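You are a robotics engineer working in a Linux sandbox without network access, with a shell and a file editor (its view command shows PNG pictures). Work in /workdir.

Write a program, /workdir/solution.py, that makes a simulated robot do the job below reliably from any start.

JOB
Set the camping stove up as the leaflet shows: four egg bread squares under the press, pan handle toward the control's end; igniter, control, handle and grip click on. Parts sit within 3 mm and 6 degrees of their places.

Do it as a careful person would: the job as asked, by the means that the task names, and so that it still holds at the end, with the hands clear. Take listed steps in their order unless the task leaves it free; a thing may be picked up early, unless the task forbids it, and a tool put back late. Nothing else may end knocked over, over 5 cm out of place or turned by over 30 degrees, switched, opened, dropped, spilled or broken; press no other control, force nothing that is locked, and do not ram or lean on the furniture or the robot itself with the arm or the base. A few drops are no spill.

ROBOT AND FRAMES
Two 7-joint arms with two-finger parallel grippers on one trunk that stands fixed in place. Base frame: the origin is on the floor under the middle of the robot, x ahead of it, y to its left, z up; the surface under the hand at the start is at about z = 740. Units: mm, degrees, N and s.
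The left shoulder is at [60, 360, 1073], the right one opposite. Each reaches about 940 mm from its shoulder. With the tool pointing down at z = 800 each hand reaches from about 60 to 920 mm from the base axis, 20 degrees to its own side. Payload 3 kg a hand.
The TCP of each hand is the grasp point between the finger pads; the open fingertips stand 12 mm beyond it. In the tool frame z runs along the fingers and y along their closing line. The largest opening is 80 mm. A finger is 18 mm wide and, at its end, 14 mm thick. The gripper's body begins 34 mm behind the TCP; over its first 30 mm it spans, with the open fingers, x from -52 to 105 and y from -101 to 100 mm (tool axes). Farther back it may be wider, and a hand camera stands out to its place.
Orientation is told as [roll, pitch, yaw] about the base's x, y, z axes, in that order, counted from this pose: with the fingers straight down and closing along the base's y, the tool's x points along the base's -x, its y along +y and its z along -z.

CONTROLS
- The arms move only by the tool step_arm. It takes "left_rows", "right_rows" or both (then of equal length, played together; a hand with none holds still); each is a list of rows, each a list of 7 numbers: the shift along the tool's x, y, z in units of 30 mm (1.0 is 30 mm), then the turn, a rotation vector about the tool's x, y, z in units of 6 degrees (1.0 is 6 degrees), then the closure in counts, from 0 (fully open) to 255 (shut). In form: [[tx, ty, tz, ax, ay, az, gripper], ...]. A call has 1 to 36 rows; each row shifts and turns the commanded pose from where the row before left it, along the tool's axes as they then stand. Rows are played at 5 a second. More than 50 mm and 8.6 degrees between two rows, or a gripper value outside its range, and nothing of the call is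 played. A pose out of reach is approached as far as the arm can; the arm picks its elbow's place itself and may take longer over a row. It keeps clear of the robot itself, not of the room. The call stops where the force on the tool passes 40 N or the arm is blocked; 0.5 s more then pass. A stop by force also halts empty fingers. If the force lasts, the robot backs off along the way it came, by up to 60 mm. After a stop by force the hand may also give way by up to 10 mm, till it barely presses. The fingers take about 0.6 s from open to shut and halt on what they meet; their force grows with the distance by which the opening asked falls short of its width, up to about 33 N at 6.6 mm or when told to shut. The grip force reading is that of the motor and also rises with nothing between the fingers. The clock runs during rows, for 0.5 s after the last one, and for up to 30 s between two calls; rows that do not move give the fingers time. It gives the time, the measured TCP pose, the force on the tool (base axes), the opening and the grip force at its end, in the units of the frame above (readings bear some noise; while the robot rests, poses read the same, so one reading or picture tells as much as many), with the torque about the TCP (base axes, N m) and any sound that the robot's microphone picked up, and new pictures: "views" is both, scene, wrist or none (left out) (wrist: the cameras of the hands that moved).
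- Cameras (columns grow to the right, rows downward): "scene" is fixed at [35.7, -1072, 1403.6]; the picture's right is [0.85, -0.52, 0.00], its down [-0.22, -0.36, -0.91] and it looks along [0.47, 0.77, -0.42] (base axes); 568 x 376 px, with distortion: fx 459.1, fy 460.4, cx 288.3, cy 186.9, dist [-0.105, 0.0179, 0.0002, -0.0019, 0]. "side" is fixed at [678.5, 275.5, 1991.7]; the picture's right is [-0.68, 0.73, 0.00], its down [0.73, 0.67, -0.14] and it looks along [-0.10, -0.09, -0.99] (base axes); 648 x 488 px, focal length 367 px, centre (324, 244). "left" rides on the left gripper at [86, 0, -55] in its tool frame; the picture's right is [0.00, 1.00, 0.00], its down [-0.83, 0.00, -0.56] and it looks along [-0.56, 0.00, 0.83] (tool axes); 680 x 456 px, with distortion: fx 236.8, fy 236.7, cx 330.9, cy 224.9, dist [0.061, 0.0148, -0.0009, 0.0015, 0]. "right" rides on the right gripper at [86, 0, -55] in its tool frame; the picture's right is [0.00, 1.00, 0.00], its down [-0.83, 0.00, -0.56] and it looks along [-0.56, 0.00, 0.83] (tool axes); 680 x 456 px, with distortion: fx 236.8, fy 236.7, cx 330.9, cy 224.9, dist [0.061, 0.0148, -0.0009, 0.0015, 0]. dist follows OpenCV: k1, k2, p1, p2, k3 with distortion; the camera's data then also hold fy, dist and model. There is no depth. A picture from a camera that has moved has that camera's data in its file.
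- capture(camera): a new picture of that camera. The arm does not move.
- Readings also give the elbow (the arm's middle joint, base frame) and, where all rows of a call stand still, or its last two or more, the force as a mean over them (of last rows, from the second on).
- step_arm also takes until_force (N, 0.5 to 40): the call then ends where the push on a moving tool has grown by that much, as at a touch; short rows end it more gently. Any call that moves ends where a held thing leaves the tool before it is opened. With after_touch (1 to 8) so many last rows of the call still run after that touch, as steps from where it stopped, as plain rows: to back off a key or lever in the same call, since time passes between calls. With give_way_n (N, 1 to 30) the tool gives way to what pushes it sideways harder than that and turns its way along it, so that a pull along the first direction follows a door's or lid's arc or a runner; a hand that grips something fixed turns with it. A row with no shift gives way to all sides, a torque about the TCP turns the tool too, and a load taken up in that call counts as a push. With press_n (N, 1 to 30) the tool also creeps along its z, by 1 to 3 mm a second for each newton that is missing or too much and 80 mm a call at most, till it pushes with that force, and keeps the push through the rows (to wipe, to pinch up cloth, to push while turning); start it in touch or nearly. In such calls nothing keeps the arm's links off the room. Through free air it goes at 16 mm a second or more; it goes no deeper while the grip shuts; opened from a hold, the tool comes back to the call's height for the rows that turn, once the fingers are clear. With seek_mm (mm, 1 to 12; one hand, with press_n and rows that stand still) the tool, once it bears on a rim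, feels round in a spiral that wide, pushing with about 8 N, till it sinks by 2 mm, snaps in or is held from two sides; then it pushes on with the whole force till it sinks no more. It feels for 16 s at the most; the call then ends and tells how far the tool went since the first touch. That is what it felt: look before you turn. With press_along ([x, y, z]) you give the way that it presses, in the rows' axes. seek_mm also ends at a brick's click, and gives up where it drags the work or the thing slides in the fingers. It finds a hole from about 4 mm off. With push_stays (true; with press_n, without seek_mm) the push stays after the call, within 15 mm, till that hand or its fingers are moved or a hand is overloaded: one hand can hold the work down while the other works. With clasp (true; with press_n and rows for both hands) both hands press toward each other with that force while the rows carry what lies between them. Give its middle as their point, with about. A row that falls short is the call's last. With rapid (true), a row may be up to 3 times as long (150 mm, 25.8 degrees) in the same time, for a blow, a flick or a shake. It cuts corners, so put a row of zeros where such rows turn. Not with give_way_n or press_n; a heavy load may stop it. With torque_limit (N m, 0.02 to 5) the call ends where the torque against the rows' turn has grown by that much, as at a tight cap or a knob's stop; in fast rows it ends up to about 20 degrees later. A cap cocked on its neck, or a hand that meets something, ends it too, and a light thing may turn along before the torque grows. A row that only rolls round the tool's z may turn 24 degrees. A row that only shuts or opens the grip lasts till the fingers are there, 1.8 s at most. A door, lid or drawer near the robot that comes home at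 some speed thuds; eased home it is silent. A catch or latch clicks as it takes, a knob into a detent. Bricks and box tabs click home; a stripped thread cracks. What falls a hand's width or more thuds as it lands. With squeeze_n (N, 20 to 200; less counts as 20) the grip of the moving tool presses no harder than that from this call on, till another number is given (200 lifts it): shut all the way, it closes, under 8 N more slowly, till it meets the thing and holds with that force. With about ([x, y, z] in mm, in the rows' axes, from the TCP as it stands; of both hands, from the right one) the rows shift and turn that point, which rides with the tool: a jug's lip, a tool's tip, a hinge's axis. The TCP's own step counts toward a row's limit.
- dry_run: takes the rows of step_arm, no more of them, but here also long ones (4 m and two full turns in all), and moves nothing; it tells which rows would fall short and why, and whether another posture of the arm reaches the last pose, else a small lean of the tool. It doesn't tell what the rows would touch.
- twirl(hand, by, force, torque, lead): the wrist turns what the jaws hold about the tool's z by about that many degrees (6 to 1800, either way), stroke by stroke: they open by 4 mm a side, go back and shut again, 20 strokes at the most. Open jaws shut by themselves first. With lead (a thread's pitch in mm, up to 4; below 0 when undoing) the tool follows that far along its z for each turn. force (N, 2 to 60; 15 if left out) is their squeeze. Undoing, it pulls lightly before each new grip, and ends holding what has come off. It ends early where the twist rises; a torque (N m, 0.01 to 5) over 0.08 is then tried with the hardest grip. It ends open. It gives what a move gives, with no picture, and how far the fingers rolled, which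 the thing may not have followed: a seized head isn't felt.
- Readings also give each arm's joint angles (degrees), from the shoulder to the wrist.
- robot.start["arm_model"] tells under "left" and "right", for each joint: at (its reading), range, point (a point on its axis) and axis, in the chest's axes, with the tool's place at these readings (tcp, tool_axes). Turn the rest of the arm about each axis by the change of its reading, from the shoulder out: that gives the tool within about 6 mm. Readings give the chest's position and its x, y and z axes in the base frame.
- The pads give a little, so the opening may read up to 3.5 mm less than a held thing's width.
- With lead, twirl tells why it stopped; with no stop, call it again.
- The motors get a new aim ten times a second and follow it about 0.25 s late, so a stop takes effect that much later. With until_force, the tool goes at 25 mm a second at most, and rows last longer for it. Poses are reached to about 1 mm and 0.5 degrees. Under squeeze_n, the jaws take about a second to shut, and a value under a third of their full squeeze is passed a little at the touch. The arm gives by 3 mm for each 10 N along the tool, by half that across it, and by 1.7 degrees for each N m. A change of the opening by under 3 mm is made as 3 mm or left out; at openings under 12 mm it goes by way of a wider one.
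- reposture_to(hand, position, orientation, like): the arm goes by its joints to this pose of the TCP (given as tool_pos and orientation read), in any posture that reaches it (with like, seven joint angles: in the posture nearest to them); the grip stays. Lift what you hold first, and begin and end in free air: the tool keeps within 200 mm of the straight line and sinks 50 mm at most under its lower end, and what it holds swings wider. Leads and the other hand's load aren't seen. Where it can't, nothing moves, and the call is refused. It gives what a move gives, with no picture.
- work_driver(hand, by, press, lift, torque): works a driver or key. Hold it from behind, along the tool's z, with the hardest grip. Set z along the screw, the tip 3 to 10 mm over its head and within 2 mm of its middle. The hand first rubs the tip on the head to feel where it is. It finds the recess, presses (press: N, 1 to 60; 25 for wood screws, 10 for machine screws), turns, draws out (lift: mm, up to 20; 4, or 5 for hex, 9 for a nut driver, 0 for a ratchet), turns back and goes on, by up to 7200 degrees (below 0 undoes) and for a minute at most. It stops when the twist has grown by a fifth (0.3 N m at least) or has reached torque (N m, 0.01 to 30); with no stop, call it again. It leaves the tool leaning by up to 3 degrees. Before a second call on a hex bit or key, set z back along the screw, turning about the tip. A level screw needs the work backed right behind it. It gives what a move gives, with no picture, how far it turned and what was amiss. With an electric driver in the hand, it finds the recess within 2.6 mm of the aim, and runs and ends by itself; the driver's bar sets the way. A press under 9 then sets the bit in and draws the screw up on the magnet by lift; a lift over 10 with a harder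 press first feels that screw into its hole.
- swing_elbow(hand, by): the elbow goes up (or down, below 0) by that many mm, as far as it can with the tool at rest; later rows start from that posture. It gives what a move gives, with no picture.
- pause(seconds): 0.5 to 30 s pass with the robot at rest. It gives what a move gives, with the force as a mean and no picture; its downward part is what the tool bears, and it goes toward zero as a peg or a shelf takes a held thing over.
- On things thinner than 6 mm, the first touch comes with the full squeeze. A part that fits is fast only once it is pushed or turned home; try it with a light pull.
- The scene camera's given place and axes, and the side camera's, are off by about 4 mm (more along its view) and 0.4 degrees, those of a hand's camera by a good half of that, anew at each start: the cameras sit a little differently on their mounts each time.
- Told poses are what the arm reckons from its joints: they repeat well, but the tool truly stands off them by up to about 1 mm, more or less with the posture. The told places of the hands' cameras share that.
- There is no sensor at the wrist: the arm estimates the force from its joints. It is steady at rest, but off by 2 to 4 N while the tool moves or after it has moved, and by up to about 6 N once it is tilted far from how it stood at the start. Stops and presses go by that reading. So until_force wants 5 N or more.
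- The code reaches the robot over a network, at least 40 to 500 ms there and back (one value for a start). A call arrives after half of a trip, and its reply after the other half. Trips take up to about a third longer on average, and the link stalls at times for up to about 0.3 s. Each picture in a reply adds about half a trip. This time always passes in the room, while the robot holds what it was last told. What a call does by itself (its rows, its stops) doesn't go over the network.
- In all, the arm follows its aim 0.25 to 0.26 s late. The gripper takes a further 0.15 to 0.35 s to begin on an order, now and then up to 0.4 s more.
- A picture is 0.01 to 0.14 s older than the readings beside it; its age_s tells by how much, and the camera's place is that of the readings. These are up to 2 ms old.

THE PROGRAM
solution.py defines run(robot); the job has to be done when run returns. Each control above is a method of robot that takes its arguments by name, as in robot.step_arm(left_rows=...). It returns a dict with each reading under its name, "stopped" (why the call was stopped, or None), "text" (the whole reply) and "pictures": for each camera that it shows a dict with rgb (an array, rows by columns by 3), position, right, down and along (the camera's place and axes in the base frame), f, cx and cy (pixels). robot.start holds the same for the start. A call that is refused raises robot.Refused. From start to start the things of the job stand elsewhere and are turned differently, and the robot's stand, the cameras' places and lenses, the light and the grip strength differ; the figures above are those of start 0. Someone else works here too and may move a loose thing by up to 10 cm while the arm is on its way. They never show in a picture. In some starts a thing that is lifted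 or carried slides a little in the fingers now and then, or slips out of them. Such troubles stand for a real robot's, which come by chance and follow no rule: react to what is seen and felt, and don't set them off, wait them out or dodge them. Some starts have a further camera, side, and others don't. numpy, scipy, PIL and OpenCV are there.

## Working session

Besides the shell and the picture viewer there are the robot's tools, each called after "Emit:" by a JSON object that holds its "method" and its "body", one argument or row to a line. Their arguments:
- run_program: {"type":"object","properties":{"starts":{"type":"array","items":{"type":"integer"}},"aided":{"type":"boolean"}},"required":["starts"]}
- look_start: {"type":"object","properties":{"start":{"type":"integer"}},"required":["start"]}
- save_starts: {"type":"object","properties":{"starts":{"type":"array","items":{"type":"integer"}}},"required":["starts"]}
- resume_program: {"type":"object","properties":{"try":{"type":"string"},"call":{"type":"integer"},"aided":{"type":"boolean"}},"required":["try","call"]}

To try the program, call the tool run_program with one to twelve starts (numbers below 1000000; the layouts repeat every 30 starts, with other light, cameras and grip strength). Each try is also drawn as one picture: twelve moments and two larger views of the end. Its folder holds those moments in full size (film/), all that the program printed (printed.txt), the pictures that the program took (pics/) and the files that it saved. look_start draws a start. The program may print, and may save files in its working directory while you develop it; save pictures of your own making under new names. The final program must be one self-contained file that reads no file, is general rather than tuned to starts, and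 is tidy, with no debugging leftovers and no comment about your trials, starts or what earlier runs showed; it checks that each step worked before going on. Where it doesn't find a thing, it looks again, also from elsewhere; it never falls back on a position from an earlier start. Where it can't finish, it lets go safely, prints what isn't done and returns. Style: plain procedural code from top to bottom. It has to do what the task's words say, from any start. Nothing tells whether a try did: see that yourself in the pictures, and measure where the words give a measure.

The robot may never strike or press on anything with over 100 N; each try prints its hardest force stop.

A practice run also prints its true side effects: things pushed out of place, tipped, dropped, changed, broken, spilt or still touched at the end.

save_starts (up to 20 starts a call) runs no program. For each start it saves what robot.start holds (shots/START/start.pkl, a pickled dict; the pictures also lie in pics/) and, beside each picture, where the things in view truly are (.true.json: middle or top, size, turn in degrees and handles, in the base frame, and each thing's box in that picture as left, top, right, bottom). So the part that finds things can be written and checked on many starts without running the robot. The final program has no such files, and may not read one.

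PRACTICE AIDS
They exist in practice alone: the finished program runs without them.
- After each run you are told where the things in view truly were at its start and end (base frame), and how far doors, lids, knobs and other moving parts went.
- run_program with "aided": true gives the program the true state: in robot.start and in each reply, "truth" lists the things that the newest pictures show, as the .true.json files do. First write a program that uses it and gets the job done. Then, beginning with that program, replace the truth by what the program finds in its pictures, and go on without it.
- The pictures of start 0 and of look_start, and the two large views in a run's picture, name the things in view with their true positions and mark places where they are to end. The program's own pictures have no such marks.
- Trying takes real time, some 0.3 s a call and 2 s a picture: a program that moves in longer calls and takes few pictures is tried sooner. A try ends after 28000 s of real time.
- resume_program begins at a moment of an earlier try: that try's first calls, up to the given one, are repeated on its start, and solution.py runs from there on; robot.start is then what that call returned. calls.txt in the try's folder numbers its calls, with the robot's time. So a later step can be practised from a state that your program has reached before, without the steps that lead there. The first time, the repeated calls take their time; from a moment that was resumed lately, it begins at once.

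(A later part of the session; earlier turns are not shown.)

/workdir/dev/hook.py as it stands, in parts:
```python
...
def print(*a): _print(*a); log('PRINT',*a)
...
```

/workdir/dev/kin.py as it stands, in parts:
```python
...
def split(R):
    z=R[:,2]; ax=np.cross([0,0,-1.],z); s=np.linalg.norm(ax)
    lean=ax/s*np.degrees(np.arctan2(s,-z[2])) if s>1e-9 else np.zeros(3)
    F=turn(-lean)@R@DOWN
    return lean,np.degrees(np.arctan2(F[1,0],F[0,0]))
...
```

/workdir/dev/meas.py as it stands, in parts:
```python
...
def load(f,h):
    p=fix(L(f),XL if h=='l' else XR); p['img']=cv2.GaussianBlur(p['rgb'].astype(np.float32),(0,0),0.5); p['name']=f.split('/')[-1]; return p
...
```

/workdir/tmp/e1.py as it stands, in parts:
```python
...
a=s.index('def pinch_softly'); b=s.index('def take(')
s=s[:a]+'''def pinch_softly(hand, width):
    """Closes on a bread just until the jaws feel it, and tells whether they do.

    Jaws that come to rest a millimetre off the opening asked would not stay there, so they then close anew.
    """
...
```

View /workdir/tmp/a.png

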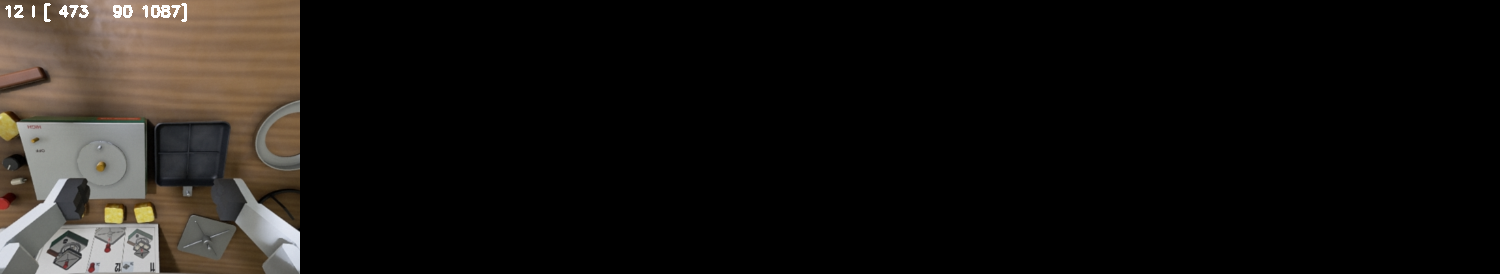

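Emit:
{"method": "run_program", "body": {
  "starts": [64,65,66,67,68,69,70,72]
}}

```text
start 64: the program ran to its end; ended at 1137 s after 574 calls; force stops 0; side effects: none; picture: runs/054_start64/film.png
truly, at the start (base frame, mm): camping stove middle [606.0, 56.0, 778.0], turned -97.0 degrees; drip bowl middle [615.0, 509.0, 747.0], turned 74.0 degrees; burner base middle [707.0, -199.0, 751.0], turned 67.0 degrees; flame ring middle [538.0, -198.0, 745.0], turned -11.0 degrees; flame cover middle [935.0, -268.0, 747.0], turned 68.0 degrees; pot stand middle [910.0, 535.0, 763.0], turned 29.0 degrees; griddle pan middle [637.0, 295.0, 756.0], turned 0.0 degrees; egg bread square middle [789.0, 181.0, 749.0], turned 25.0 degrees; egg bread square middle [785.0, 103.0, 749.0], turned -88.0 degrees; egg bread square middle [803.0, 17.0, 749.0], turned -79.0 degrees; egg bread square middle [773.0, -55.0, 749.0], turned -79.0 degrees; bread press middle [847.0, 332.0, 757.0], turned 74.0 degrees; igniter middle [801.0, -240.0, 747.0], turned 137.0 degrees; gas control middle [696.0, -297.0, 750.0], turned -117.0 degrees; griddle handle middle [547.0, -121.0, 748.0], turned -12.0 degrees; press grip middle [804.0, -166.0, 753.0], turned -126.0 degrees
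truly, at the end (base frame, mm): camping stove middle [606.0, 56.0, 778.0], turned -97.0 degrees; drip bowl middle [603.0, 87.0, 805.0], turned 22.0 degrees; burner base middle [603.0, 87.0, 813.0], turned 60.0 degrees; flame ring middle [603.0, 86.0, 825.0], turned -95.0 degrees; flame cover middle [603.0, 87.0, 833.0], turned 134.0 degrees; pot stand middle [604.0, 88.0, 824.0], turned -97.0 degrees; griddle pan middle [602.0, 71.0, 864.0], turned -97.0 degrees; egg bread square middle [635.0, 45.0, 861.0], turned 172.0 degrees; egg bread square middle [644.0, 121.0, 861.0], turned -7.0 degrees; egg bread square middle [572.0, 129.0, 861.0], turned 83.0 degrees; egg bread square middle [561.0, 56.0, 861.0], turned 173.0 degrees; bread press middle [603.0, 88.0, 887.0], turned -97.0 degrees; igniter middle [563.0, 92.0, 814.0], turned -29.0 degrees; gas control middle [533.0, -24.0, 809.0], turned -97.0 degrees; griddle handle middle [586.0, -63.0, 878.0], turned -97.0 degrees; press grip middle [603.0, 88.0, 905.0], turned -133.0 degrees
The stove is set up.

start 65: the program ran to its end; ended at 3027 s after 1384 calls; force stops 0; side effects: none; picture: runs/054_start65/film.png
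truly, at the start (base frame, mm): camping stove middle [525.0, 59.0, 778.0], turned 166.0 degrees; drip bowl middle [640.0, 564.0, 747.0], turned -160.0 degrees; burner base middle [498.0, -122.0, 751.0], turned -162.0 degrees; flame ring middle [690.0, -232.0, 745.0], turned 75.0 degrees; flame cover middle [861.0, -281.0, 747.0], turned 91.0 degrees; pot stand middle [906.0, 537.0, 763.0], turned -5.0 degrees; griddle pan middle [645.0, 322.0, 756.0], turned -15.0 degrees; egg bread square middle [725.0, 137.0, 749.0], turned 13.0 degrees; egg bread square middle [802.0, 135.0, 749.0], turned -89.0 degrees; egg bread square middle [810.0, 11.0, 749.0], turned -83.0 degrees; egg bread square middle [729.0, 37.0, 749.0], turned -76.0 degrees; bread press middle [858.0, 356.0, 757.0], turned -100.0 degrees; igniter middle [756.0, -49.0, 747.0], turned 13.0 degrees; gas control middle [865.0, -199.0, 750.0], turned 8.0 degrees; griddle handle middle [738.0, -123.0, 748.0], turned 162.0 degrees; press grip middle [518.0, -203.0, 753.0], turned -106.0 degrees
truly, at the end (base frame, mm): 
grip: it is no longer in the hand
grip: no hand can get at it
grip: no hand can get at it
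grip: no hand can get at it
grip: no hand can get at it
grip: no hand can get at it
grip: no hand can get at it
grip: no hand can get at it
grip: no hand can get at it
grip: no hand can get at it
grip: no hand can get at it
grip: no hand can get at it
grip: no hand can get at it
grip: no hand can get at it
grip: no hand can get at it
grip: no hand can get at it
grip: no hand can get at it
grip: no hand can get at it
Not done: grip

start 66: the program ran to its end; ended at 1113 s after 652 calls; force stops 1, the hardest at 40 N; side effects: none; picture: runs/054_start66/film.png
truly, at the start (base frame, mm): camping stove middle [637.0, 118.0, 778.0], turned -88.0 degrees; drip bowl middle [590.0, 592.0, 747.0], turned 42.0 degrees; burner base middle [461.0, 95.0, 751.0], turned 50.0 degrees; flame ring middle [611.0, -63.0, 745.0], turned 151.0 degrees; flame cover middle [729.0, -208.0, 747.0], turned 178.0 degrees; pot stand middle [809.0, 572.0, 763.0], turned 6.0 degrees; griddle pan middle [592.0, 362.0, 756.0], turned -4.0 degrees; egg bread square middle [735.0, 292.0, 749.0], turned -87.0 degrees; egg bread square middle [802.0, 173.0, 749.0], turned 153.0 degrees; egg bread square middle [802.0, 95.0, 749.0], turned -79.0 degrees; egg bread square middle [795.0, -23.0, 749.0], turned -102.0 degrees; bread press middle [789.0, 406.0, 757.0], turned -94.0 degrees; igniter middle [818.0, -219.0, 747.0], turned 65.0 degrees; gas control middle [544.0, -141.0, 750.0], turned -59.0 degrees; griddle handle middle [754.0, -96.0, 748.0], turned -6.0 degrees; press grip middle [392.0, -113.0, 753.0], turned 59.0 degrees
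truly, at the end (base frame, mm): camping stove middle [637.0, 118.0, 778.0], turned -88.0 degrees; drip bowl middle [630.0, 148.0, 805.0], turned 14.0 degrees; burner base middle [629.0, 147.0, 813.0], turned 52.0 degrees; flame ring middle [629.0, 147.0, 825.0], turned -131.0 degrees; flame cover middle [629.0, 148.0, 833.0], turned -75.0 degrees; pot stand middle [630.0, 147.0, 824.0], turned 93.0 degrees; griddle pan middle [629.0, 132.0, 864.0], turned -88.0 degrees; egg bread square middle [590.0, 183.0, 861.0], turned -178.0 degrees; egg bread square middle [668.0, 113.0, 861.0], turned 92.0 degrees; egg bread square middle [664.0, 187.0, 861.0], turned 92.0 degrees; egg bread square middle [592.0, 109.0, 861.0], turned -88.0 degrees; bread press middle [628.0, 148.0, 887.0], turned -87.0 degrees; igniter middle [589.0, 146.0, 814.0], turned 65.0 degrees; gas control middle [579.0, 27.0, 809.0], turned -88.0 degrees; griddle handle middle [634.0, -3.0, 878.0], turned -87.0 degrees; press grip middle [628.0, 148.0, 905.0], turned 92.0 degrees
handle: it is no longer in the hand
press: it is no longer in the hand
The stove is set up.

start 67: the program ran to its end; ended at 936 s after 518 calls; force stops 0; side effects: none; picture: runs/054_start67/film.png
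truly, at the start (base frame, mm): camping stove middle [634.0, -27.0, 778.0], turned -94.0 degrees; drip bowl middle [559.0, 433.0, 747.0], turned -54.0 degrees; burner base middle [400.0, -212.0, 751.0], turned -26.0 degrees; flame ring middle [633.0, -224.0, 745.0], turned 20.0 degrees; flame cover middle [737.0, -277.0, 747.0], turned 66.0 degrees; pot stand middle [891.0, 420.0, 763.0], turned 37.0 degrees; griddle pan middle [637.0, 206.0, 756.0], turned -3.0 degrees; egg bread square middle [802.0, 69.0, 749.0], turned -83.0 degrees; egg bread square middle [804.0, -1.0, 749.0], turned -91.0 degrees; egg bread square middle [429.0, -89.0, 749.0], turned 43.0 degrees; egg bread square middle [791.0, -75.0, 749.0], turned 110.0 degrees; bread press middle [867.0, 215.0, 757.0], turned -97.0 degrees; igniter middle [436.0, 33.0, 747.0], turned -5.0 degrees; gas control middle [795.0, -162.0, 750.0], turned 121.0 degrees; griddle handle middle [499.0, -212.0, 748.0], turned -89.0 degrees; press grip middle [866.0, -406.0, 753.0], turned -143.0 degrees
truly, at the end (base frame, mm): camping stove middle [634.0, -27.0, 778.0], turned -94.0 degrees; drip bowl middle [628.0, 4.0, 805.0], turned -132.0 degrees; burner base middle [629.0, 3.0, 813.0], turned -89.0 degrees; flame ring middle [629.0, 4.0, 825.0], turned -104.0 degrees; flame cover middle [629.0, 5.0, 833.0], turned 92.0 degrees; pot stand middle [629.0, 4.0, 824.0], turned -95.0 degrees; griddle pan middle [628.0, -12.0, 864.0], turned -94.0 degrees; egg bread square middle [663.0, -36.0, 861.0], turned 86.0 degrees; egg bread square middle [595.0, 44.0, 861.0], turned 176.0 degrees; egg bread square middle [669.0, 39.0, 861.0], turned 176.0 degrees; egg bread square middle [589.0, -30.0, 861.0], turned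 -4.0 degrees; bread press middle [630.0, 4.0, 887.0], turned -4.0 degrees; igniter middle [589.0, 6.0, 814.0], turned 24.0 degrees; gas control middle [567.0, -111.0, 809.0], turned -93.0 degrees; griddle handle middle [619.0, -146.0, 878.0], turned -94.0 degrees; press grip middle [630.0, 4.0, 905.0], turned 63.0 degrees
The stove is set up.

start 68: the program ran to its end; ended at 1094 s after 626 calls; force stops 0; side effects: none; picture: runs/054_start68/film.png
truly, at the start (base frame, mm): camping stove middle [649.0, 73.0, 778.0], turned -87.0 degrees; drip bowl middle [566.0, 535.0, 747.0], turned -7.0 degrees; burner base middle [459.0, -1.0, 751.0], turned -93.0 degrees; flame ring middle [660.0, -236.0, 745.0], turned 0.0 degrees; flame cover middle [562.0, -195.0, 747.0], turned -60.0 degrees; pot stand middle [857.0, 526.0, 763.0], turned -82.0 degrees; griddle pan middle [642.0, 312.0, 756.0], turned -6.0 degrees; egg bread square middle [803.0, 186.0, 749.0], turned -79.0 degrees; egg bread square middle [809.0, 106.0, 749.0], turned -90.0 degrees; egg bread square middle [804.0, -26.0, 749.0], turned -100.0 degrees; egg bread square middle [844.0, -294.0, 749.0], turned 23.0 degrees; bread press middle [848.0, 326.0, 757.0], turned -72.0 degrees; igniter middle [646.0, -176.0, 747.0], turned 159.0 degrees; gas control middle [773.0, -176.0, 750.0], turned -105.0 degrees; griddle handle middle [357.0, -43.0, 748.0], turned 117.0 degrees; press grip middle [699.0, -308.0, 753.0], turned -149.0 degrees
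truly, at the end (base frame, mm): camping stove middle [649.0, 73.0, 778.0], turned -87.0 degrees; drip bowl middle [641.0, 102.0, 805.0], turned -64.0 degrees; burner base middle [641.0, 103.0, 813.0], turned -165.0 degrees; flame ring middle [640.0, 103.0, 825.0], turned -38.0 degrees; flame cover middle [641.0, 103.0, 833.0], turned 42.0 degrees; pot stand middle [640.0, 103.0, 824.0], turned 3.0 degrees; griddle pan middle [642.0, 86.0, 864.0], turned -86.0 degrees; egg bread square middle [606.0, 65.0, 861.0], turned 3.0 degrees; egg bread square middle [680.0, 67.0, 861.0], turned 93.0 degrees; egg bread square middle [602.0, 139.0, 861.0], turned -177.0 degrees; egg bread square middle [677.0, 143.0, 861.0], turned 93.0 degrees; bread press middle [641.0, 103.0, 887.0], turned 93.0 degrees; igniter middle [601.0, 101.0, 814.0], turned 76.0 degrees; gas control middle [591.0, -18.0, 809.0], turned -87.0 degrees; griddle handle middle [651.0, -49.0, 878.0], turned -87.0 degrees; press grip middle [641.0, 103.0, 905.0], turned 124.0 degrees
cover: it is no longer in the hand
The stove is set up.

start 69: the program ran to its end; ended at 990 s after 545 calls; force stops 0; side effects: none; picture: runs/054_start69/film.png
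truly, at the start (base frame, mm): camping stove middle [644.0, 17.0, 778.0], turned -90.0 degrees; drip bowl middle [481.0, 470.0, 747.0], turned 80.0 degrees; burner base middle [386.0, -199.0, 751.0], turned 102.0 degrees; flame ring middle [661.0, -253.0, 745.0], turned -94.0 degrees; flame cover middle [789.0, -262.0, 747.0], turned -126.0 degrees; pot stand middle [780.0, 460.0, 763.0], turned -20.0 degrees; griddle pan middle [581.0, 261.0, 756.0], turned 92.0 degrees; egg bread square middle [780.0, 213.0, 749.0], turned -36.0 degrees; egg bread square middle [441.0, -43.0, 749.0], turned -1.0 degrees; egg bread square middle [788.0, -116.0, 749.0], turned 84.0 degrees; egg bread square middle [798.0, 96.0, 749.0], turned -14.0 degrees; bread press middle [917.0, 258.0, 757.0], turned -103.0 degrees; igniter middle [515.0, 68.0, 747.0], turned -128.0 degrees; gas control middle [401.0, -109.0, 750.0], turned 0.0 degrees; griddle handle middle [536.0, -253.0, 748.0], turned -125.0 degrees; press grip middle [650.0, -169.0, 753.0], turned -47.0 degrees
truly, at the end (base frame, mm): camping stove middle [644.0, 17.0, 778.0], turned -90.0 degrees; drip bowl middle [638.0, 47.0, 805.0], turned -9.0 degrees; burner base middle [637.0, 46.0, 813.0], turned 133.0 degrees; flame ring middle [638.0, 46.0, 825.0], turned -110.0 degrees; flame cover middle [639.0, 47.0, 833.0], turned -137.0 degrees; pot stand middle [638.0, 46.0, 824.0], turned 0.0 degrees; griddle pan middle [638.0, 30.0, 864.0], turned -90.0 degrees; egg bread square middle [674.0, 84.0, 861.0], turned 90.0 degrees; egg bread square middle [599.0, 84.0, 861.0], turned 0.0 degrees; egg bread square middle [600.0, 10.0, 861.0], turned -180.0 degrees; egg bread square middle [675.0, 10.0, 861.0], turned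 -180.0 degrees; bread press middle [638.0, 47.0, 887.0], turned 89.0 degrees; igniter middle [597.0, 47.0, 814.0], turned -88.0 degrees; gas control middle [582.0, -71.0, 809.0], turned -91.0 degrees; griddle handle middle [639.0, -105.0, 878.0], turned -90.0 degrees; press grip middle [638.0, 47.0, 905.0], turned 132.0 degrees
press: it is no longer in the hand
The stove is set up.

start 70: the program ran to its end; ended at 970 s after 523 calls; force stops 0; side effects: none; picture: runs/054_start70/film.png
truly, at the start (base frame, mm): camping stove middle [632.0, 78.0, 778.0], turned -89.0 degrees; drip bowl middle [547.0, 510.0, 747.0], turned -90.0 degrees; burner base middle [558.0, -218.0, 751.0], turned -58.0 degrees; flame ring middle [392.0, -53.0, 745.0], turned -48.0 degrees; flame cover middle [700.0, -284.0, 747.0], turned -84.0 degrees; pot stand middle [853.0, 512.0, 763.0], turned -88.0 degrees; griddle pan middle [636.0, 295.0, 756.0], turned 0.0 degrees; egg bread square middle [779.0, 135.0, 749.0], turned -99.0 degrees; egg bread square middle [582.0, -126.0, 749.0], turned -93.0 degrees; egg bread square middle [701.0, -201.0, 749.0], turned 157.0 degrees; egg bread square middle [794.0, -18.0, 749.0], turned -172.0 degrees; bread press middle [823.0, 329.0, 757.0], turned -86.0 degrees; igniter middle [493.0, 51.0, 747.0], turned 29.0 degrees; gas control middle [776.0, -85.0, 750.0], turned -89.0 degrees; griddle handle middle [882.0, -284.0, 748.0], turned -142.0 degrees; press grip middle [772.0, -193.0, 753.0], turned 164.0 degrees
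truly, at the end (base frame, mm): camping stove middle [632.0, 78.0, 778.0], turned -89.0 degrees; drip bowl middle [624.0, 108.0, 805.0], turned -148.0 degrees; burner base middle [625.0, 109.0, 813.0], turned -165.0 degrees; flame ring middle [626.0, 108.0, 825.0], turned -31.0 degrees; flame cover middle [625.0, 108.0, 833.0], turned -172.0 degrees; pot stand middle [623.0, 109.0, 824.0], turned 1.0 degrees; griddle pan middle [624.0, 92.0, 864.0], turned -88.0 degrees; egg bread square middle [587.0, 71.0, 861.0], turned 1.0 degrees; egg bread square middle [662.0, 146.0, 861.0], turned -89.0 degrees; egg bread square middle [586.0, 145.0, 861.0], turned -179.0 degrees; egg bread square middle [663.0, 73.0, 861.0], turned 91.0 degrees; bread press middle [624.0, 108.0, 887.0], turned 1.0 degrees; igniter middle [585.0, 107.0, 814.0], turned -20.0 degrees; gas control middle [572.0, -11.0, 809.0], turned -88.0 degrees; griddle handle middle [628.0, -43.0, 878.0], turned -89.0 degrees; press grip middle [624.0, 108.0, 905.0], turned 136.0 degrees
The stove is set up.

start 72: the program ran to its end; ended at 2595 s after 1140 calls; force stops 3, the hardest at 55 N; side effects: none; picture: runs/054_start72/film.png
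truly, at the start (base frame, mm): camping stove middle [642.0, -40.0, 778.0], turned -90.0 degrees; drip bowl middle [590.0, 400.0, 747.0], turned 28.0 degrees; burner base middle [555.0, -328.0, 751.0], turned -101.0 degrees; flame ring middle [379.0, -231.0, 745.0], turned 21.0 degrees; flame cover middle [775.0, -402.0, 747.0], turned 91.0 degrees; pot stand middle [803.0, 435.0, 763.0], turned -6.0 degrees; griddle pan middle [649.0, 180.0, 756.0], turned 1.0 degrees; egg bread square middle [808.0, 74.0, 749.0], turned -79.0 degrees; egg bread square middle [811.0, -7.0, 749.0], turned -94.0 degrees; egg bread square middle [789.0, -108.0, 749.0], turned -95.0 degrees; egg bread square middle [569.0, -214.0, 749.0], turned 34.0 degrees; bread press middle [898.0, 246.0, 757.0], turned -16.0 degrees; igniter middle [708.0, -231.0, 747.0], turned 101.0 degrees; gas control middle [655.0, -226.0, 750.0], turned -122.0 degrees; griddle handle middle [475.0, -182.0, 748.0], turned 105.0 degrees; press grip middle [757.0, -265.0, 753.0], turned 153.0 degrees
truly, at the end (base frame, mm): camping stove middle [590.0, -149.0, 778.0], turned -92.0 degrees; drip bowl middle [584.0, -120.0, 805.0], turned -56.0 degrees; burner base middle [584.0, -120.0, 813.0], turned 157.0 degrees; flame ring middle [583.0, -120.0, 825.0], turned -43.0 degrees; flame cover middle [582.0, -121.0, 833.0], turned 2.0 degrees; pot stand middle [583.0, -122.0, 824.0], turned 71.0 degrees; griddle pan middle [639.0, 21.0, 792.0], turned -92.0 degrees; egg bread square middle [808.0, 74.0, 749.0], turned -79.0 degrees; egg bread square middle [811.0, -7.0, 749.0], turned -94.0 degrees; egg bread square middle [789.0, -108.0, 749.0], turned -95.0 degrees; egg bread square middle [549.0, -295.0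, 749.0], turned 9.0 degrees; bread press middle [898.0, 246.0, 757.0], turned -16.0 degrees; igniter middle [544.0, -118.0, 814.0], turned 83.0 degrees; gas control middle [525.0, -235.0, 809.0], turned -91.0 degrees; griddle handle middle [470.0, -183.0, 748.0], turned 100.0 degrees; press grip middle [757.0, -265.0, 753.0], turned 153.0 degrees
pan: it is no longer in the hand
pan: the fingers met something on their way down
pan: it is no longer in the hand
pan: it is no longer where it was
pan: it is no longer where it was
pan: it is no longer where it was
pan: the fingers met something on their way down
pan: it is no longer where it was
pan: it is no longer where it was
pan: it is no longer where it was
pan: it is no longer where it was
pan: it is no longer where it was
pan: it is no longer where it was
pan: the right arm was stopped: stopped in row 10 (right hand): the force on the tool passed its limit at 53 N (the readings are from after the stop); the commanded pose is now the measured one
pan: it is no longer where it was
pan: the right arm was stopped: stopped in row 10 (right hand): the force on the tool passed its limit at 55 N (the readings are from after the stop); the commanded pose is now the measured one
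Not done: pan, handle, bread 1, bread 2, bread 3, bread 4, press, grip
```

```bash
cd /workdir; python3 dev/judge.py <<'E'
64 stove 606 56 778 -97; bowl 603 87 805 0; base 603 87 813 0; ring 603 86 825 0; cover 603 87 833 0; stand 604 88 824 -97; pan 602 71 864 -97; bread 635 45 861 172; bread 644 121 861 -7; bread 572 129 861 83; bread 561 56 861 173; press 603 88 887 -97; igniter 563 92 814 0; control 533 -24 809 -97; handle 586 -63 878 -97; grip 603 88 905 0
66 stove 637 118 778 -88; bowl 630 148 805 0; base 629 147 813 0; ring 629 147 825 0; cover 629 148 833 0; stand 630 147 824 93; pan 629 132 864 -88; bread 590 183 861 -178; bread 668 113 861 92; bread 664 187 861 92; bread 592 109 861 -88; press 628 148 887 -87; igniter 589 146 814 0; control 579 27 809 -88; handle 634 -3 878 -87; grip 628 148 905 0
67 stove 634 -27 778 -94; bowl 628 4 805 0; base 629 3 813 0; ring 629 4 825 0; cover 629 5 833 0; stand 629 4 824 -95; pan 628 -12 864 -94; bread 663 -36 861 86; bread 595 44 861 176; bread 669 39 861 176; bread 589 -30 861 -4; press 630 4 887 -4; igniter 589 6 814 0; control 567 -111 809 -93; handle 619 -146 878 -94; grip 630 4 905 0
68 stove 649 73 778 -87; bowl 641 102 805 0; base 641 103 813 0; ring 640 103 825 0; cover 641 103 833 0; stand 640 103 824 3; pan 642 86 864 -86; bread 606 65 861 3; bread 680 67 861 93; bread 602 139 861 -177; bread 677 143 861 93; press 641 103 887 93; igniter 601 101 814 0; control 591 -18 809 -87; handle 651 -49 878 -87; grip 641 103 905 0
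69 stove 644 17 778 -90; bowl 638 47 805 0; base 637 46 813 0; ring 638 46 825 0; cover 639 47 833 0; stand 638 46 824 0; pan 638 30 864 -90; bread 674 84 861 90; bread 599 84 861 0; bread 600 10 861 -180; bread 675 10 861 -180; press 638 47 887 89; igniter 597 47 814 0; control 582 -71 809 -91; handle 639 -105 878 -90; grip 638 47 905 0
70 stove 632 78 778 -89; bowl 624 108 805 0; base 625 109 813 0; ring 626 108 825 0; cover 625 108 833 0; stand 623 109 824 1; pan 624 92 864 -88; bread 587 71 861 1; bread 662 146 861 -89; bread 586 145 861 -179; bread 663 73 861 91; press 624 108 887 1; igniter 585 107 814 0; control 572 -11 809 -88; handle 628 -43 878 -89; grip 624 108 905 0
E
cat > tmp/sq.py <<'E'
# sheet of the pictures of a run from one capture call on (survey pictures skipped unless 'all')
import glob,json,cv2,sys,numpy as np
d=f'runs/{sys.argv[1]}'; c0,n=int(sys.argv[2]),int(sys.argv[3])
fs=[f for f in sorted(glob.glob(d+'/pics/*.png'),key=lambda f:int(f.split('/')[-1].split('_')[0])) if not f.split('/')[-1].startswith('000')]
caps=[l.split() for l in open(d+'/calls.txt') if 'capture' in l]
P=[np.array(json.load(open(f[:-4]+'.json'))['position']) for f in fs]
S=[k for k in range(len(fs)) if np.linalg.norm(P[k]-P[0])<4]
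print('surveys at calls',[(caps[k][0],caps[k][1]) for k in S])
skip={k+j for k in S for j in range(7) if j!=3} if len(sys.argv)<5 else ()
T=[]
for k in [k for k in range(len(fs)) if int(caps[k][0])>=c0 and k not in skip][:n]:
    im=cv2.resize(cv2.imread(fs[k])[20:440,100:560],(300,274)); cv2.putText(im,f'{caps[k][0]} {fs[k].split("_")[-1][0]} {P[k].round().astype(int)}',(3,16),0,.5,(255,255,255),2); T.append(im)
while len(T)%5: T.append(T[0]*0)
cv2.imwrite('tmp/a.png',np.vstack([np.hstack(T[i:i+5]) for i in range(0,len(T),5)]))
E
python3 tmp/sq.py 054_start65 0 1; python3 tmp/sq.py 054_start72 0 1
```

```text
64 bowl 0.5, base 0.5, ring 0.7, cover 0.5, stand 1.9/0, pan 1.5/0, bread 0.5/-1, bread 1.7/0, bread 2.1/0, bread 2.1/0, press 1.4/0, igniter 0.5, control 0.8/0, handle 1.9/0, grip 1.4
66 bowl 1.1, base 0.7, ring 0.7, cover 0.3, stand 1.3/1, pan 0.9/0, bread 1.0/0, bread 1.5/0, bread 1.3/0, bread 0.7/0, press 1.0/1, igniter 0.3, control 1.3/0, handle 1.3/1, grip 1.0
67 bowl 1.3, base 0.4, ring 0.6, cover 1.6, stand 0.6/-1, pan 1.0/0, bread 1.2/0, bread 0.9/0, bread 0.7/0, bread 1.5/0, press 1.1/0, igniter 0.3, control 1.1/1, handle 1.8/0, grip 1.1
68 bowl 0.8, base 0.7, ring 0.6, cover 0.7, stand 0.6/0, pan 0.4/1, bread 2.2/0, bread 0.0/0, bread 1.4/0, bread 1.3/0, press 0.7/0, igniter 0.7, control 0.7/0, handle 2.6/0, grip 0.7
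69 bowl 1.0, base 1.0, ring 1.4, cover 2.0, stand 1.4/0, pan 1.1/0, bread 0.8/0, bread 0.7/0, bread 0.8/0, bread 0.7/0, press 1.0/-1, igniter 0.0, control 0.0/-1, handle 2.1/0, grip 1.0
70 bowl 0.5, base 1.2, ring 1.5, cover 0.5, stand 1.9/0, pan 1.2/1, bread 1.5/0, bread 0.6/0, bread 0.3/0, bread 2.1/0, press 0.5/0, igniter 0.5, control 0.5/1, handle 1.1/0, grip 0.5
surveys at calls [('5', '7.9'), ('502', '988.6'), ('552', '1104.3'), ('600', '1215.7'), ('650', '1328.8'), ('699', '1442.5'), ('749', '1556.8'), ('798', '1668.2'), ('847', '1782.0'), ('898', '1896.9'), ('946', '2008.1'), ('995', '2120.6'), ('1043', '2232.3'), ('1093', '2348.1'), ('1141', '2462.4'), ('1192', '2579.4'), ('1240', '2691.8'), ('1289', '2803.8'), ('1338', '2918.0')]
surveys at calls [('6', '11.0'), ('232', '487.5'), ('289', '621.0'), ('352', '762.7'), ('407', '892.5'), ('467', '1027.7'), ('523', '1159.7'), ('588', '1303.2'), ('645', '1438.9'), ('706', '1580.2'), ('761', '1708.7'), ('817', '1840.5'), ('872', '1969.5'), ('926', '2094.6'), ('981', '2222.2'), ('1038', '2354.7'), ('1093', '2482.8')]
```

View /workdir/runs/054_start65/film.png

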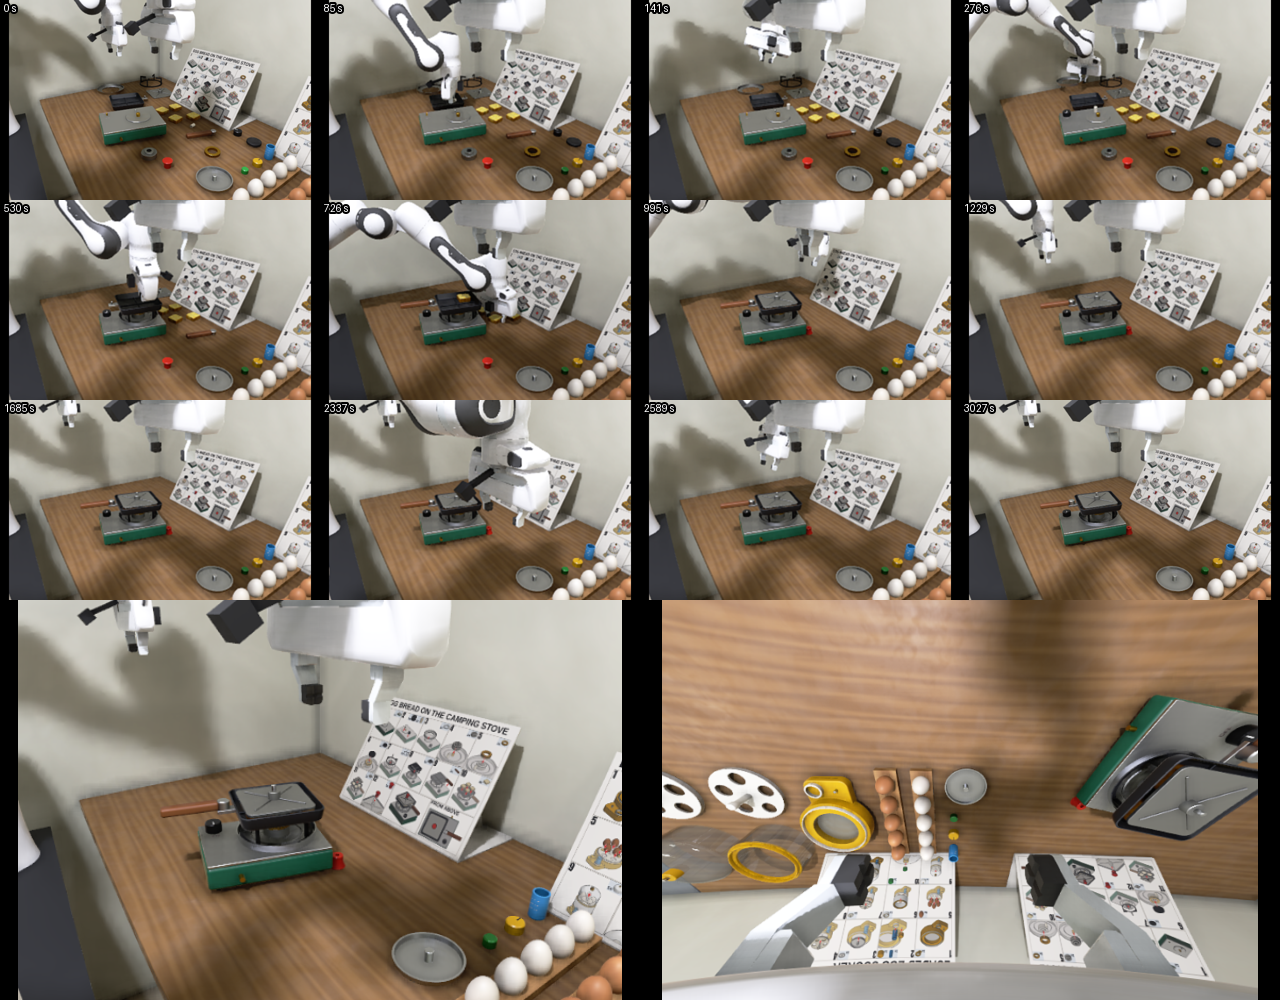

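```bash
cd /workdir && python3 tmp/sq.py 054_start72 215 20 >/dev/null; sed -n 76,302p src/e_plan.py
```

```text
def variants(name, T):
    """The poses in which the part would look just as it does at T."""
    step = 360 if lies(T) or name == 'control' else PERIOD[name] or 15
    return np.array([T @ flat(0, 0, 0, yaw) for yaw in range(0, 360, step)])


def rate(name, T, tools, gaps, heights, open_by):
    """For each hand and each tool pose in the part's frame: the lowest cost at T, and the part's pose for it.

    Little room costs more, and so does a pose like those at which the hand has failed more than once.
    """
    turned = variants(name, T)
    costs = np.empty((len(SIDE), len(tools), len(turned)))
    for (side, hand), gap in itertools.product(enumerate(SIDE), np.unique(gaps)):
        poses = (turned[None] @ tools[gaps == gap, None]).reshape(-1, 4, 4)
        joints, links, body, tips = rooms(hand, poses, heights, finger_points(gap, gap + open_by)).T
        free = (joints >= 0) & (links >= 0) & (body >= 5) & (tips >= 2.5) & (poses[:, 2, 2] < -0.6)
        far = free & (SIDE[hand] * poses[:, 1, 3] < -50)
        free[far] = arms_apart(hand, poses[far] + pose(110 * UP) - np.eye(4), parking(partner(hand))) > 25
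        cost = (10 / np.clip(tips, 1, 7.5) + 30 / np.clip(body, 1, 20) + 20 / np.clip(joints + 3, 1, 40)
                + 6 / np.clip(links + 3, 1, 20) + np.maximum(-SIDE[hand] * poses[:, 1, 3] - 100, 0) / 50 - 3.6)
        setbacks = sum(np.linalg.norm((poses - at) * [1, 1, 1, 0.01], axis=(1, 2)) < 0.8
                       for by, at in W['failed'] if by == hand)
        cost += 4 * np.maximum(setbacks - 1, 0)
        costs[side, gaps == gap] = np.where(free, cost, np.inf).reshape(-1, len(turned))
    return costs.min(2), turned[costs.argmin(2)]


def layovers(name, things, heights, spots=3):
    """Poses in which a part can be set down in the open, to be taken anew."""
    free = np.uint8(heights[..., 0] <= TABLE)
    room = np.minimum(cv2.distanceTransform(free, cv2.DIST_L2, 5) * CELL, 150)
    room = room * ((MAP[..., 0] > 400) & (MAP[..., 0] < 740) & (np.abs(MAP[..., 1]) < 380))
    room -= np.linalg.norm(MAP - vec(560, -100, 0), axis=-1) / 15
    middle = flat(-51.5 if name == 'handle' else 0, 0, 0)
    rests = [flat(0, 0, 0, yaw) @ middle for yaw in range(0, 360 if name == 'control' else max(PERIOD[name], 1), 30)]
    if lies(things.get(name, middle)):
        rests += [flat(0, 0, 0, yaw) @ LYING[name] for yaw in range(0, 360, 30)]
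    places = []
    for _ in range(spots):
        i, j = np.unravel_index(np.argmax(room), room.shape)
        if room[i, j] > np.linalg.norm(carry(rests[-1], hull(name))[:, :2], axis=1).max():
            places += [flat(MAP_X[i], MAP_Y[j], TABLE) @ rest for rest in rests]
        cv2.circle(room, (int(j), int(i)), round(130 / CELL), 0, -1)
    if name in ('igniter', 'control'):
        places += [things['stove'] @ flat(x, y, 57.8) for x, y in ((85, 55), (45, -62), (-92, 60), (-92, -60))]
    return places


def fingertip(R, gap):
    """From the TCP, the lowest point of the shut fingers, or of the upper one if they are open."""
    upper = np.sign(R[2, 1] + 1e-9) * (gap / 2 + vec(0, 14.4))
    corners = np.array([(x, y, 12) for x in (-9, 9) for y in (upper if gap else (-14.4, 14.4))]) @ R.T
    return corners[corners[:, 2] < corners[:, 2].min() + 0.5].mean(0)


def brace(hand, at_tool, heights):
    """How the other hand can hold the pan down while this one is at at_tool, and the room between the arms."""
    leans = [attitude(*lean) for lean in itertools.product(range(0, 360, 15), (0, 10, 20, 30, -10, -20), (0, -15, 15))]
    poses = seat('pan') @ np.array([pose(vec(-43, y, 3.6) - fingertip(R, 0), R)
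                                    for R in leans for y in (-22, 22, -44, 44)])
    joints, links, body, tips = rooms(partner(hand), poses + pose(4 * UP) - np.eye(4), heights, finger_points(0, 0)).T
    room = np.min([arms_apart(partner(hand), poses, moved(at_tool, up * UP)) for up in (-50, 0, 50)], 0)
    room[(joints < 5) | (links < 0) | (body < 6) | (tips < 5)] = -np.inf
    best = np.argmax(np.minimum(room, 30) - 150 * poses[:, 2, 2])
    return poses[best], room[best]


def plan(name, things, goal, avoid=None):
    """The next move of a part: to goal if one grip serves, else to a layover. None if no grip reaches it.

    With avoid, a map of later obstacles, it goes to a layover from which it can be fetched then.
    A part that one hand can't set upright gets no target: it has to change hands first.
    """
    part = kind(name)
    upside_down = tilt(things[name]) > 135
    options = upturned_grips(part) if upside_down else grips(part)
    taken, held, gaps, price, fits = (np.array([grip[key] for grip in options])
                                      for key in ('take', 'hold', 'gap', 'price', 'fits'))
    below = dict(cover='ring', bread='pan').get(part)
    heights = obstacles(things, [name, below if part == 'cover' and apart(things[name], goal) < 15 else None])
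    take, sources = rate(part, things[name], taken, gaps, heights, OPEN_BY)
    take += price
    if not np.isfinite(take).any():
        return None
    if upside_down or (part == 'handle' and lies(things[name])):
        side, k = np.unravel_index(np.argmin(take), take.shape)
        return dict(options[k], hand=list(SIDE)[side], source=sources[side, k], target=None, final=False, cost=99)
    finish, goals = rate(part, goal, held, gaps, obstacles(things, [name, below]), LOOSE_BY)
    finish[:, ~fits] = np.inf
    for side, k in np.argwhere(np.isfinite(finish)) if part == 'handle' else ():
        room = brace(list(SIDE)[side], goals[side, k] @ held[k], heights)[1]
        finish[side, k] += 60 / min(room - 7, 20) - 3 if room > 8 else np.inf
    ends = [(finish, goals)] if avoid is None else []
    if avoid is not None or (take + finish).min() > DETOUR:
        heights = heights if avoid is None else np.maximum(heights, avoid)
        stops = [rate(part, T, held, gaps, heights, OPEN_BY) for T in layovers(part, things, heights)]
        onward = finish
        for _ in range(2 if stops else 0):
            values = [DETOUR + (cost + price + onward).min() for cost, _ in stops]
            onward = np.minimum(finish, np.min([cost + value for (cost, _), value in zip(stops, values)], 0))
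        ends += [(cost + values[k], turned) for k, (cost, turned) in enumerate(stops)]
    totals = np.array([take + cost for cost, _ in ends])
    if not np.isfinite(totals).any():
        return None
    end, side, k = np.unravel_index(np.argmin(totals), totals.shape)
    return dict(options[k], hand=list(SIDE)[side], source=sources[side, k], target=ends[end][1][side, k],
                final=ends[end][1] is goals, cost=totals.min())


def plan_meeting(load, options):
    """Where the load can pass to the other hand, which takes it with one of the grips and can set it down so."""
    giver, taker, name = load['hand'], partner(load['hand']), kind(load['name'])
    side, heights = list(SIDE).index(taker), obstacles(W['things'])
    held, gaps, price = (np.array([grip[key] for grip in options]) for key in ('hold', 'gap', 'price'))
    stops = [rate(name, T, held, gaps, heights, OPEN_BY) for T in layovers(name, W['things'], heights, 6)]
    costs = np.array([cost[side] + price for cost, _ in stops] or [price + np.inf])
    at_giver = KDTree(np.vstack([BODY, finger_points(load['gap'], load['gap'] + OPEN_BY)]))
    meetings = np.array([pose((600, 0, 1050), turn([-SIDE[giver] * lean, 0, 0]) @ attitude(yaw))
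                         for lean in (70, 80, 90, 100, 110) for yaw in range(0, 360, 10)])
    best = dict(merit=-np.inf)
    for rank, k in enumerate(np.argsort(costs.min(0))):
        at_taker = np.vstack([BODY, finger_points(gaps[k], gaps[k] + OPEN_BY)])
        for offset in load['held'] @ variants(name, np.eye(4)) @ held[k]:
            room = at_giver.query(carry(offset, at_taker))[0].min()
            margin = np.min([posture(hand, meetings @ M @ pose(-back * UP))[0] for back in (0, STAND_OFF)
                             for hand, M in ((giver, np.eye(4)), (taker, offset))], 0)
            merit = min(room, 12) + min(margin.max(), 8) - 8 * abs(offset[1, 1]) - costs[:, k].min()
            if room > 6 and margin.max() > 0 and merit > best['merit']:
                best = dict(options[k], merit=merit, place=meetings[np.argmax(margin)], offset=offset,
                            target=stops[np.argmin(costs[:, k])][1][side, k])
        if 'place' in best and rank > 10:
            break
    return best if 'place' in best else None


def purchases(name, T, way):
    """Points at which a fingertip can draw a part along way, each with its merit.

    The farther behind the part's middle it bears, the less it can tip it. A lying part
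    would roll from under it, and is better raked with the fingertip on the table.
    """
    top = relief(name, T)
    crest = top > top.max() - 2.5
    inner = cv2.erode(np.uint8(crest), brush(5)) > 0
    spots = np.dstack([MAP[..., :2], top])[inner if inner.any() else crest]
    middle = spots.mean(0)
    depth, aside = (spots - middle) @ -way, np.abs(np.cross(spots - middle, way)[:, 2])
    found = [(spots[np.argmin(np.abs(depth - np.quantile(depth, share)) + 0.3 * aside)], 16 * share)
             for share in (0.85, 0.7, 0.5, 0.3, 0.1)]
    if kind(name) == 'bread':
        found += [(spots[np.argmax(side * np.cross(spots, way)[:, 2] - 0.3 * abs(depth))], 0) for side in (-1, 1)]
    if lies(T):
        rear = ((carry(T, hull(name)) - middle) @ -way).max()
        found += [(np.r_[(middle - (rear + gap) * way)[:2], TABLE + 2], 30 - gap / 2) for gap in (4, 8, 13, 19)]
    return found


def escapes(name, things):
    """The strokes along which a part can slide, each with its merit, in lists from the best to the last resort.

    One list leads toward the robot, the other to where a grip serves.
    """
    T, heights = things[name], obstacles(things, [name])
    beneath = obstacles(things, [name, 'handle']) if 'handle' in W['fitted'] else heights
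    outside = carry(T, hull(name))
    middle, outside = outside.mean(0), outside[outside[:, 2] > TABLE + 4]
    options = grips(kind(name))
    taken, gaps, price = (np.array([grip[key] for grip in options]) for key in ('take', 'gap', 'price'))
    inward = (vec(450, 0.7 * middle[1], 0) - middle) * [1, 1, 0]
    nearer, clearer = [], []
    for bearing in (0, -25, 25, -60, 60, -90, 90, -120, 120, -150, 150, 180):
        shifts = np.arange(0, 91, 10)[:, None] * (spin(bearing) @ unit(inward))
        free = (clearance(beneath, outside + shifts[:, None], 4).min(1) >= 0) & (middle[0] + shifts[:, 0] > 360)
        shifts = shifts[np.cumprod(free) > 0]
        if len(shifts) > 2:
            if abs(bearing) <= 60 and np.linalg.norm(inward) > 100:
                nearer.append((-abs(bearing) / 20, shifts))
            cost = (rate(kind(name), moved(T, shifts[-1]), taken, gaps, heights, OPEN_BY)[0] + price).min()
            clearer += [(-cost / 2, shifts)] if np.isfinite(cost) else []
    clearer = sorted(clearer, key=lambda escape: -escape[0])[:4]
    within_reach = np.isfinite(rate(kind(name), T, taken, gaps, obstacles({}), OPEN_BY)[0]).any()
    return [clearer, nearer] if within_reach else [nearer, clearer]


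def best_stroke(name, things, shifts, hand, gap, leaning):
    """How a fingertip best draws a part through as many of the shifts as it can, with the wrist toward leaning."""
    T, heights, way = things[name], obstacles(things, [name]), unit(shifts[-1])
    axis = np.cross(UP, unit(leaning * [1, 1, 0]))
    leans = np.array([pose(-fingertip(R, gap), R) for angle in (0, 15, 20, 24, 28, 32, 36) for yaw in range(0, 360, 8)
                      for R in [turn(axis * angle) @ attitude(yaw)]])
    fingers, best = finger_points(gap, gap), dict(merit=-np.inf)
    for spot, worth in purchases(name, T, way):
        poses = leans + pose(spot) - np.eye(4)
        poses = poses[posture(hand, poses)[0] >= 0]
        points = spread(poses, fingers)
        raking = spot[2] < TABLE + 4
        low = raking | (points[..., 2] < spot[2] - 2)
        poses = poses[~(inside(name, carry(inverse(T), points), 2) & low).any(1)]
        strokes = np.zeros(len(poses), int)
        for k, shift in enumerate(shifts):
            going = np.flatnonzero(strokes == k)
            joints, links, body, tips = rooms(hand, poses[going] + pose(shift) - np.eye(4), heights, fingers).T
            strokes[going[(joints >= 0) & (links >= 0) & (body >= 4) & (tips >= 2.5)]] += 1
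        askew = np.abs(way @ poses[:, :3, :2]).min(1)
        merit = strokes + worth + 5 * poses[:, 2, 2] ** 2 - gap / 20 - 15 * raking * askew
        for k in np.flatnonzero(strokes > 2):
            if merit[k] > best['merit']:
                best = dict(merit=merit[k], hand=hand, gap=gap, start=poses[k], shift=shifts[strokes[k] - 1])
    return best


def plan_drag(name, things):
    """For a part that no grip reaches: how a fingertip can draw it to a better place. None if it can't."""
    place = things[name][:3, 3]
    for ways in escapes(name, things) if place[2] < TABLE + 35 else ():
        for aslant in (None, 0, -60, 60):
            best = dict(merit=-np.inf)
            for hand, (merit, shifts), gap in itertools.product(SIDE, ways, (0, 20, 27, 32)):
                leaning = W['shoulder'][hand] - place if aslant is None else spin(aslant) @ shifts[-1]
                stroke = best_stroke(name, things, shifts, hand, gap, leaning)
                best = max(best, stroke | dict(merit=stroke['merit'] + merit), key=lambda either: either['merit'])
            if 'hand' in best:
                return best
    return None
```

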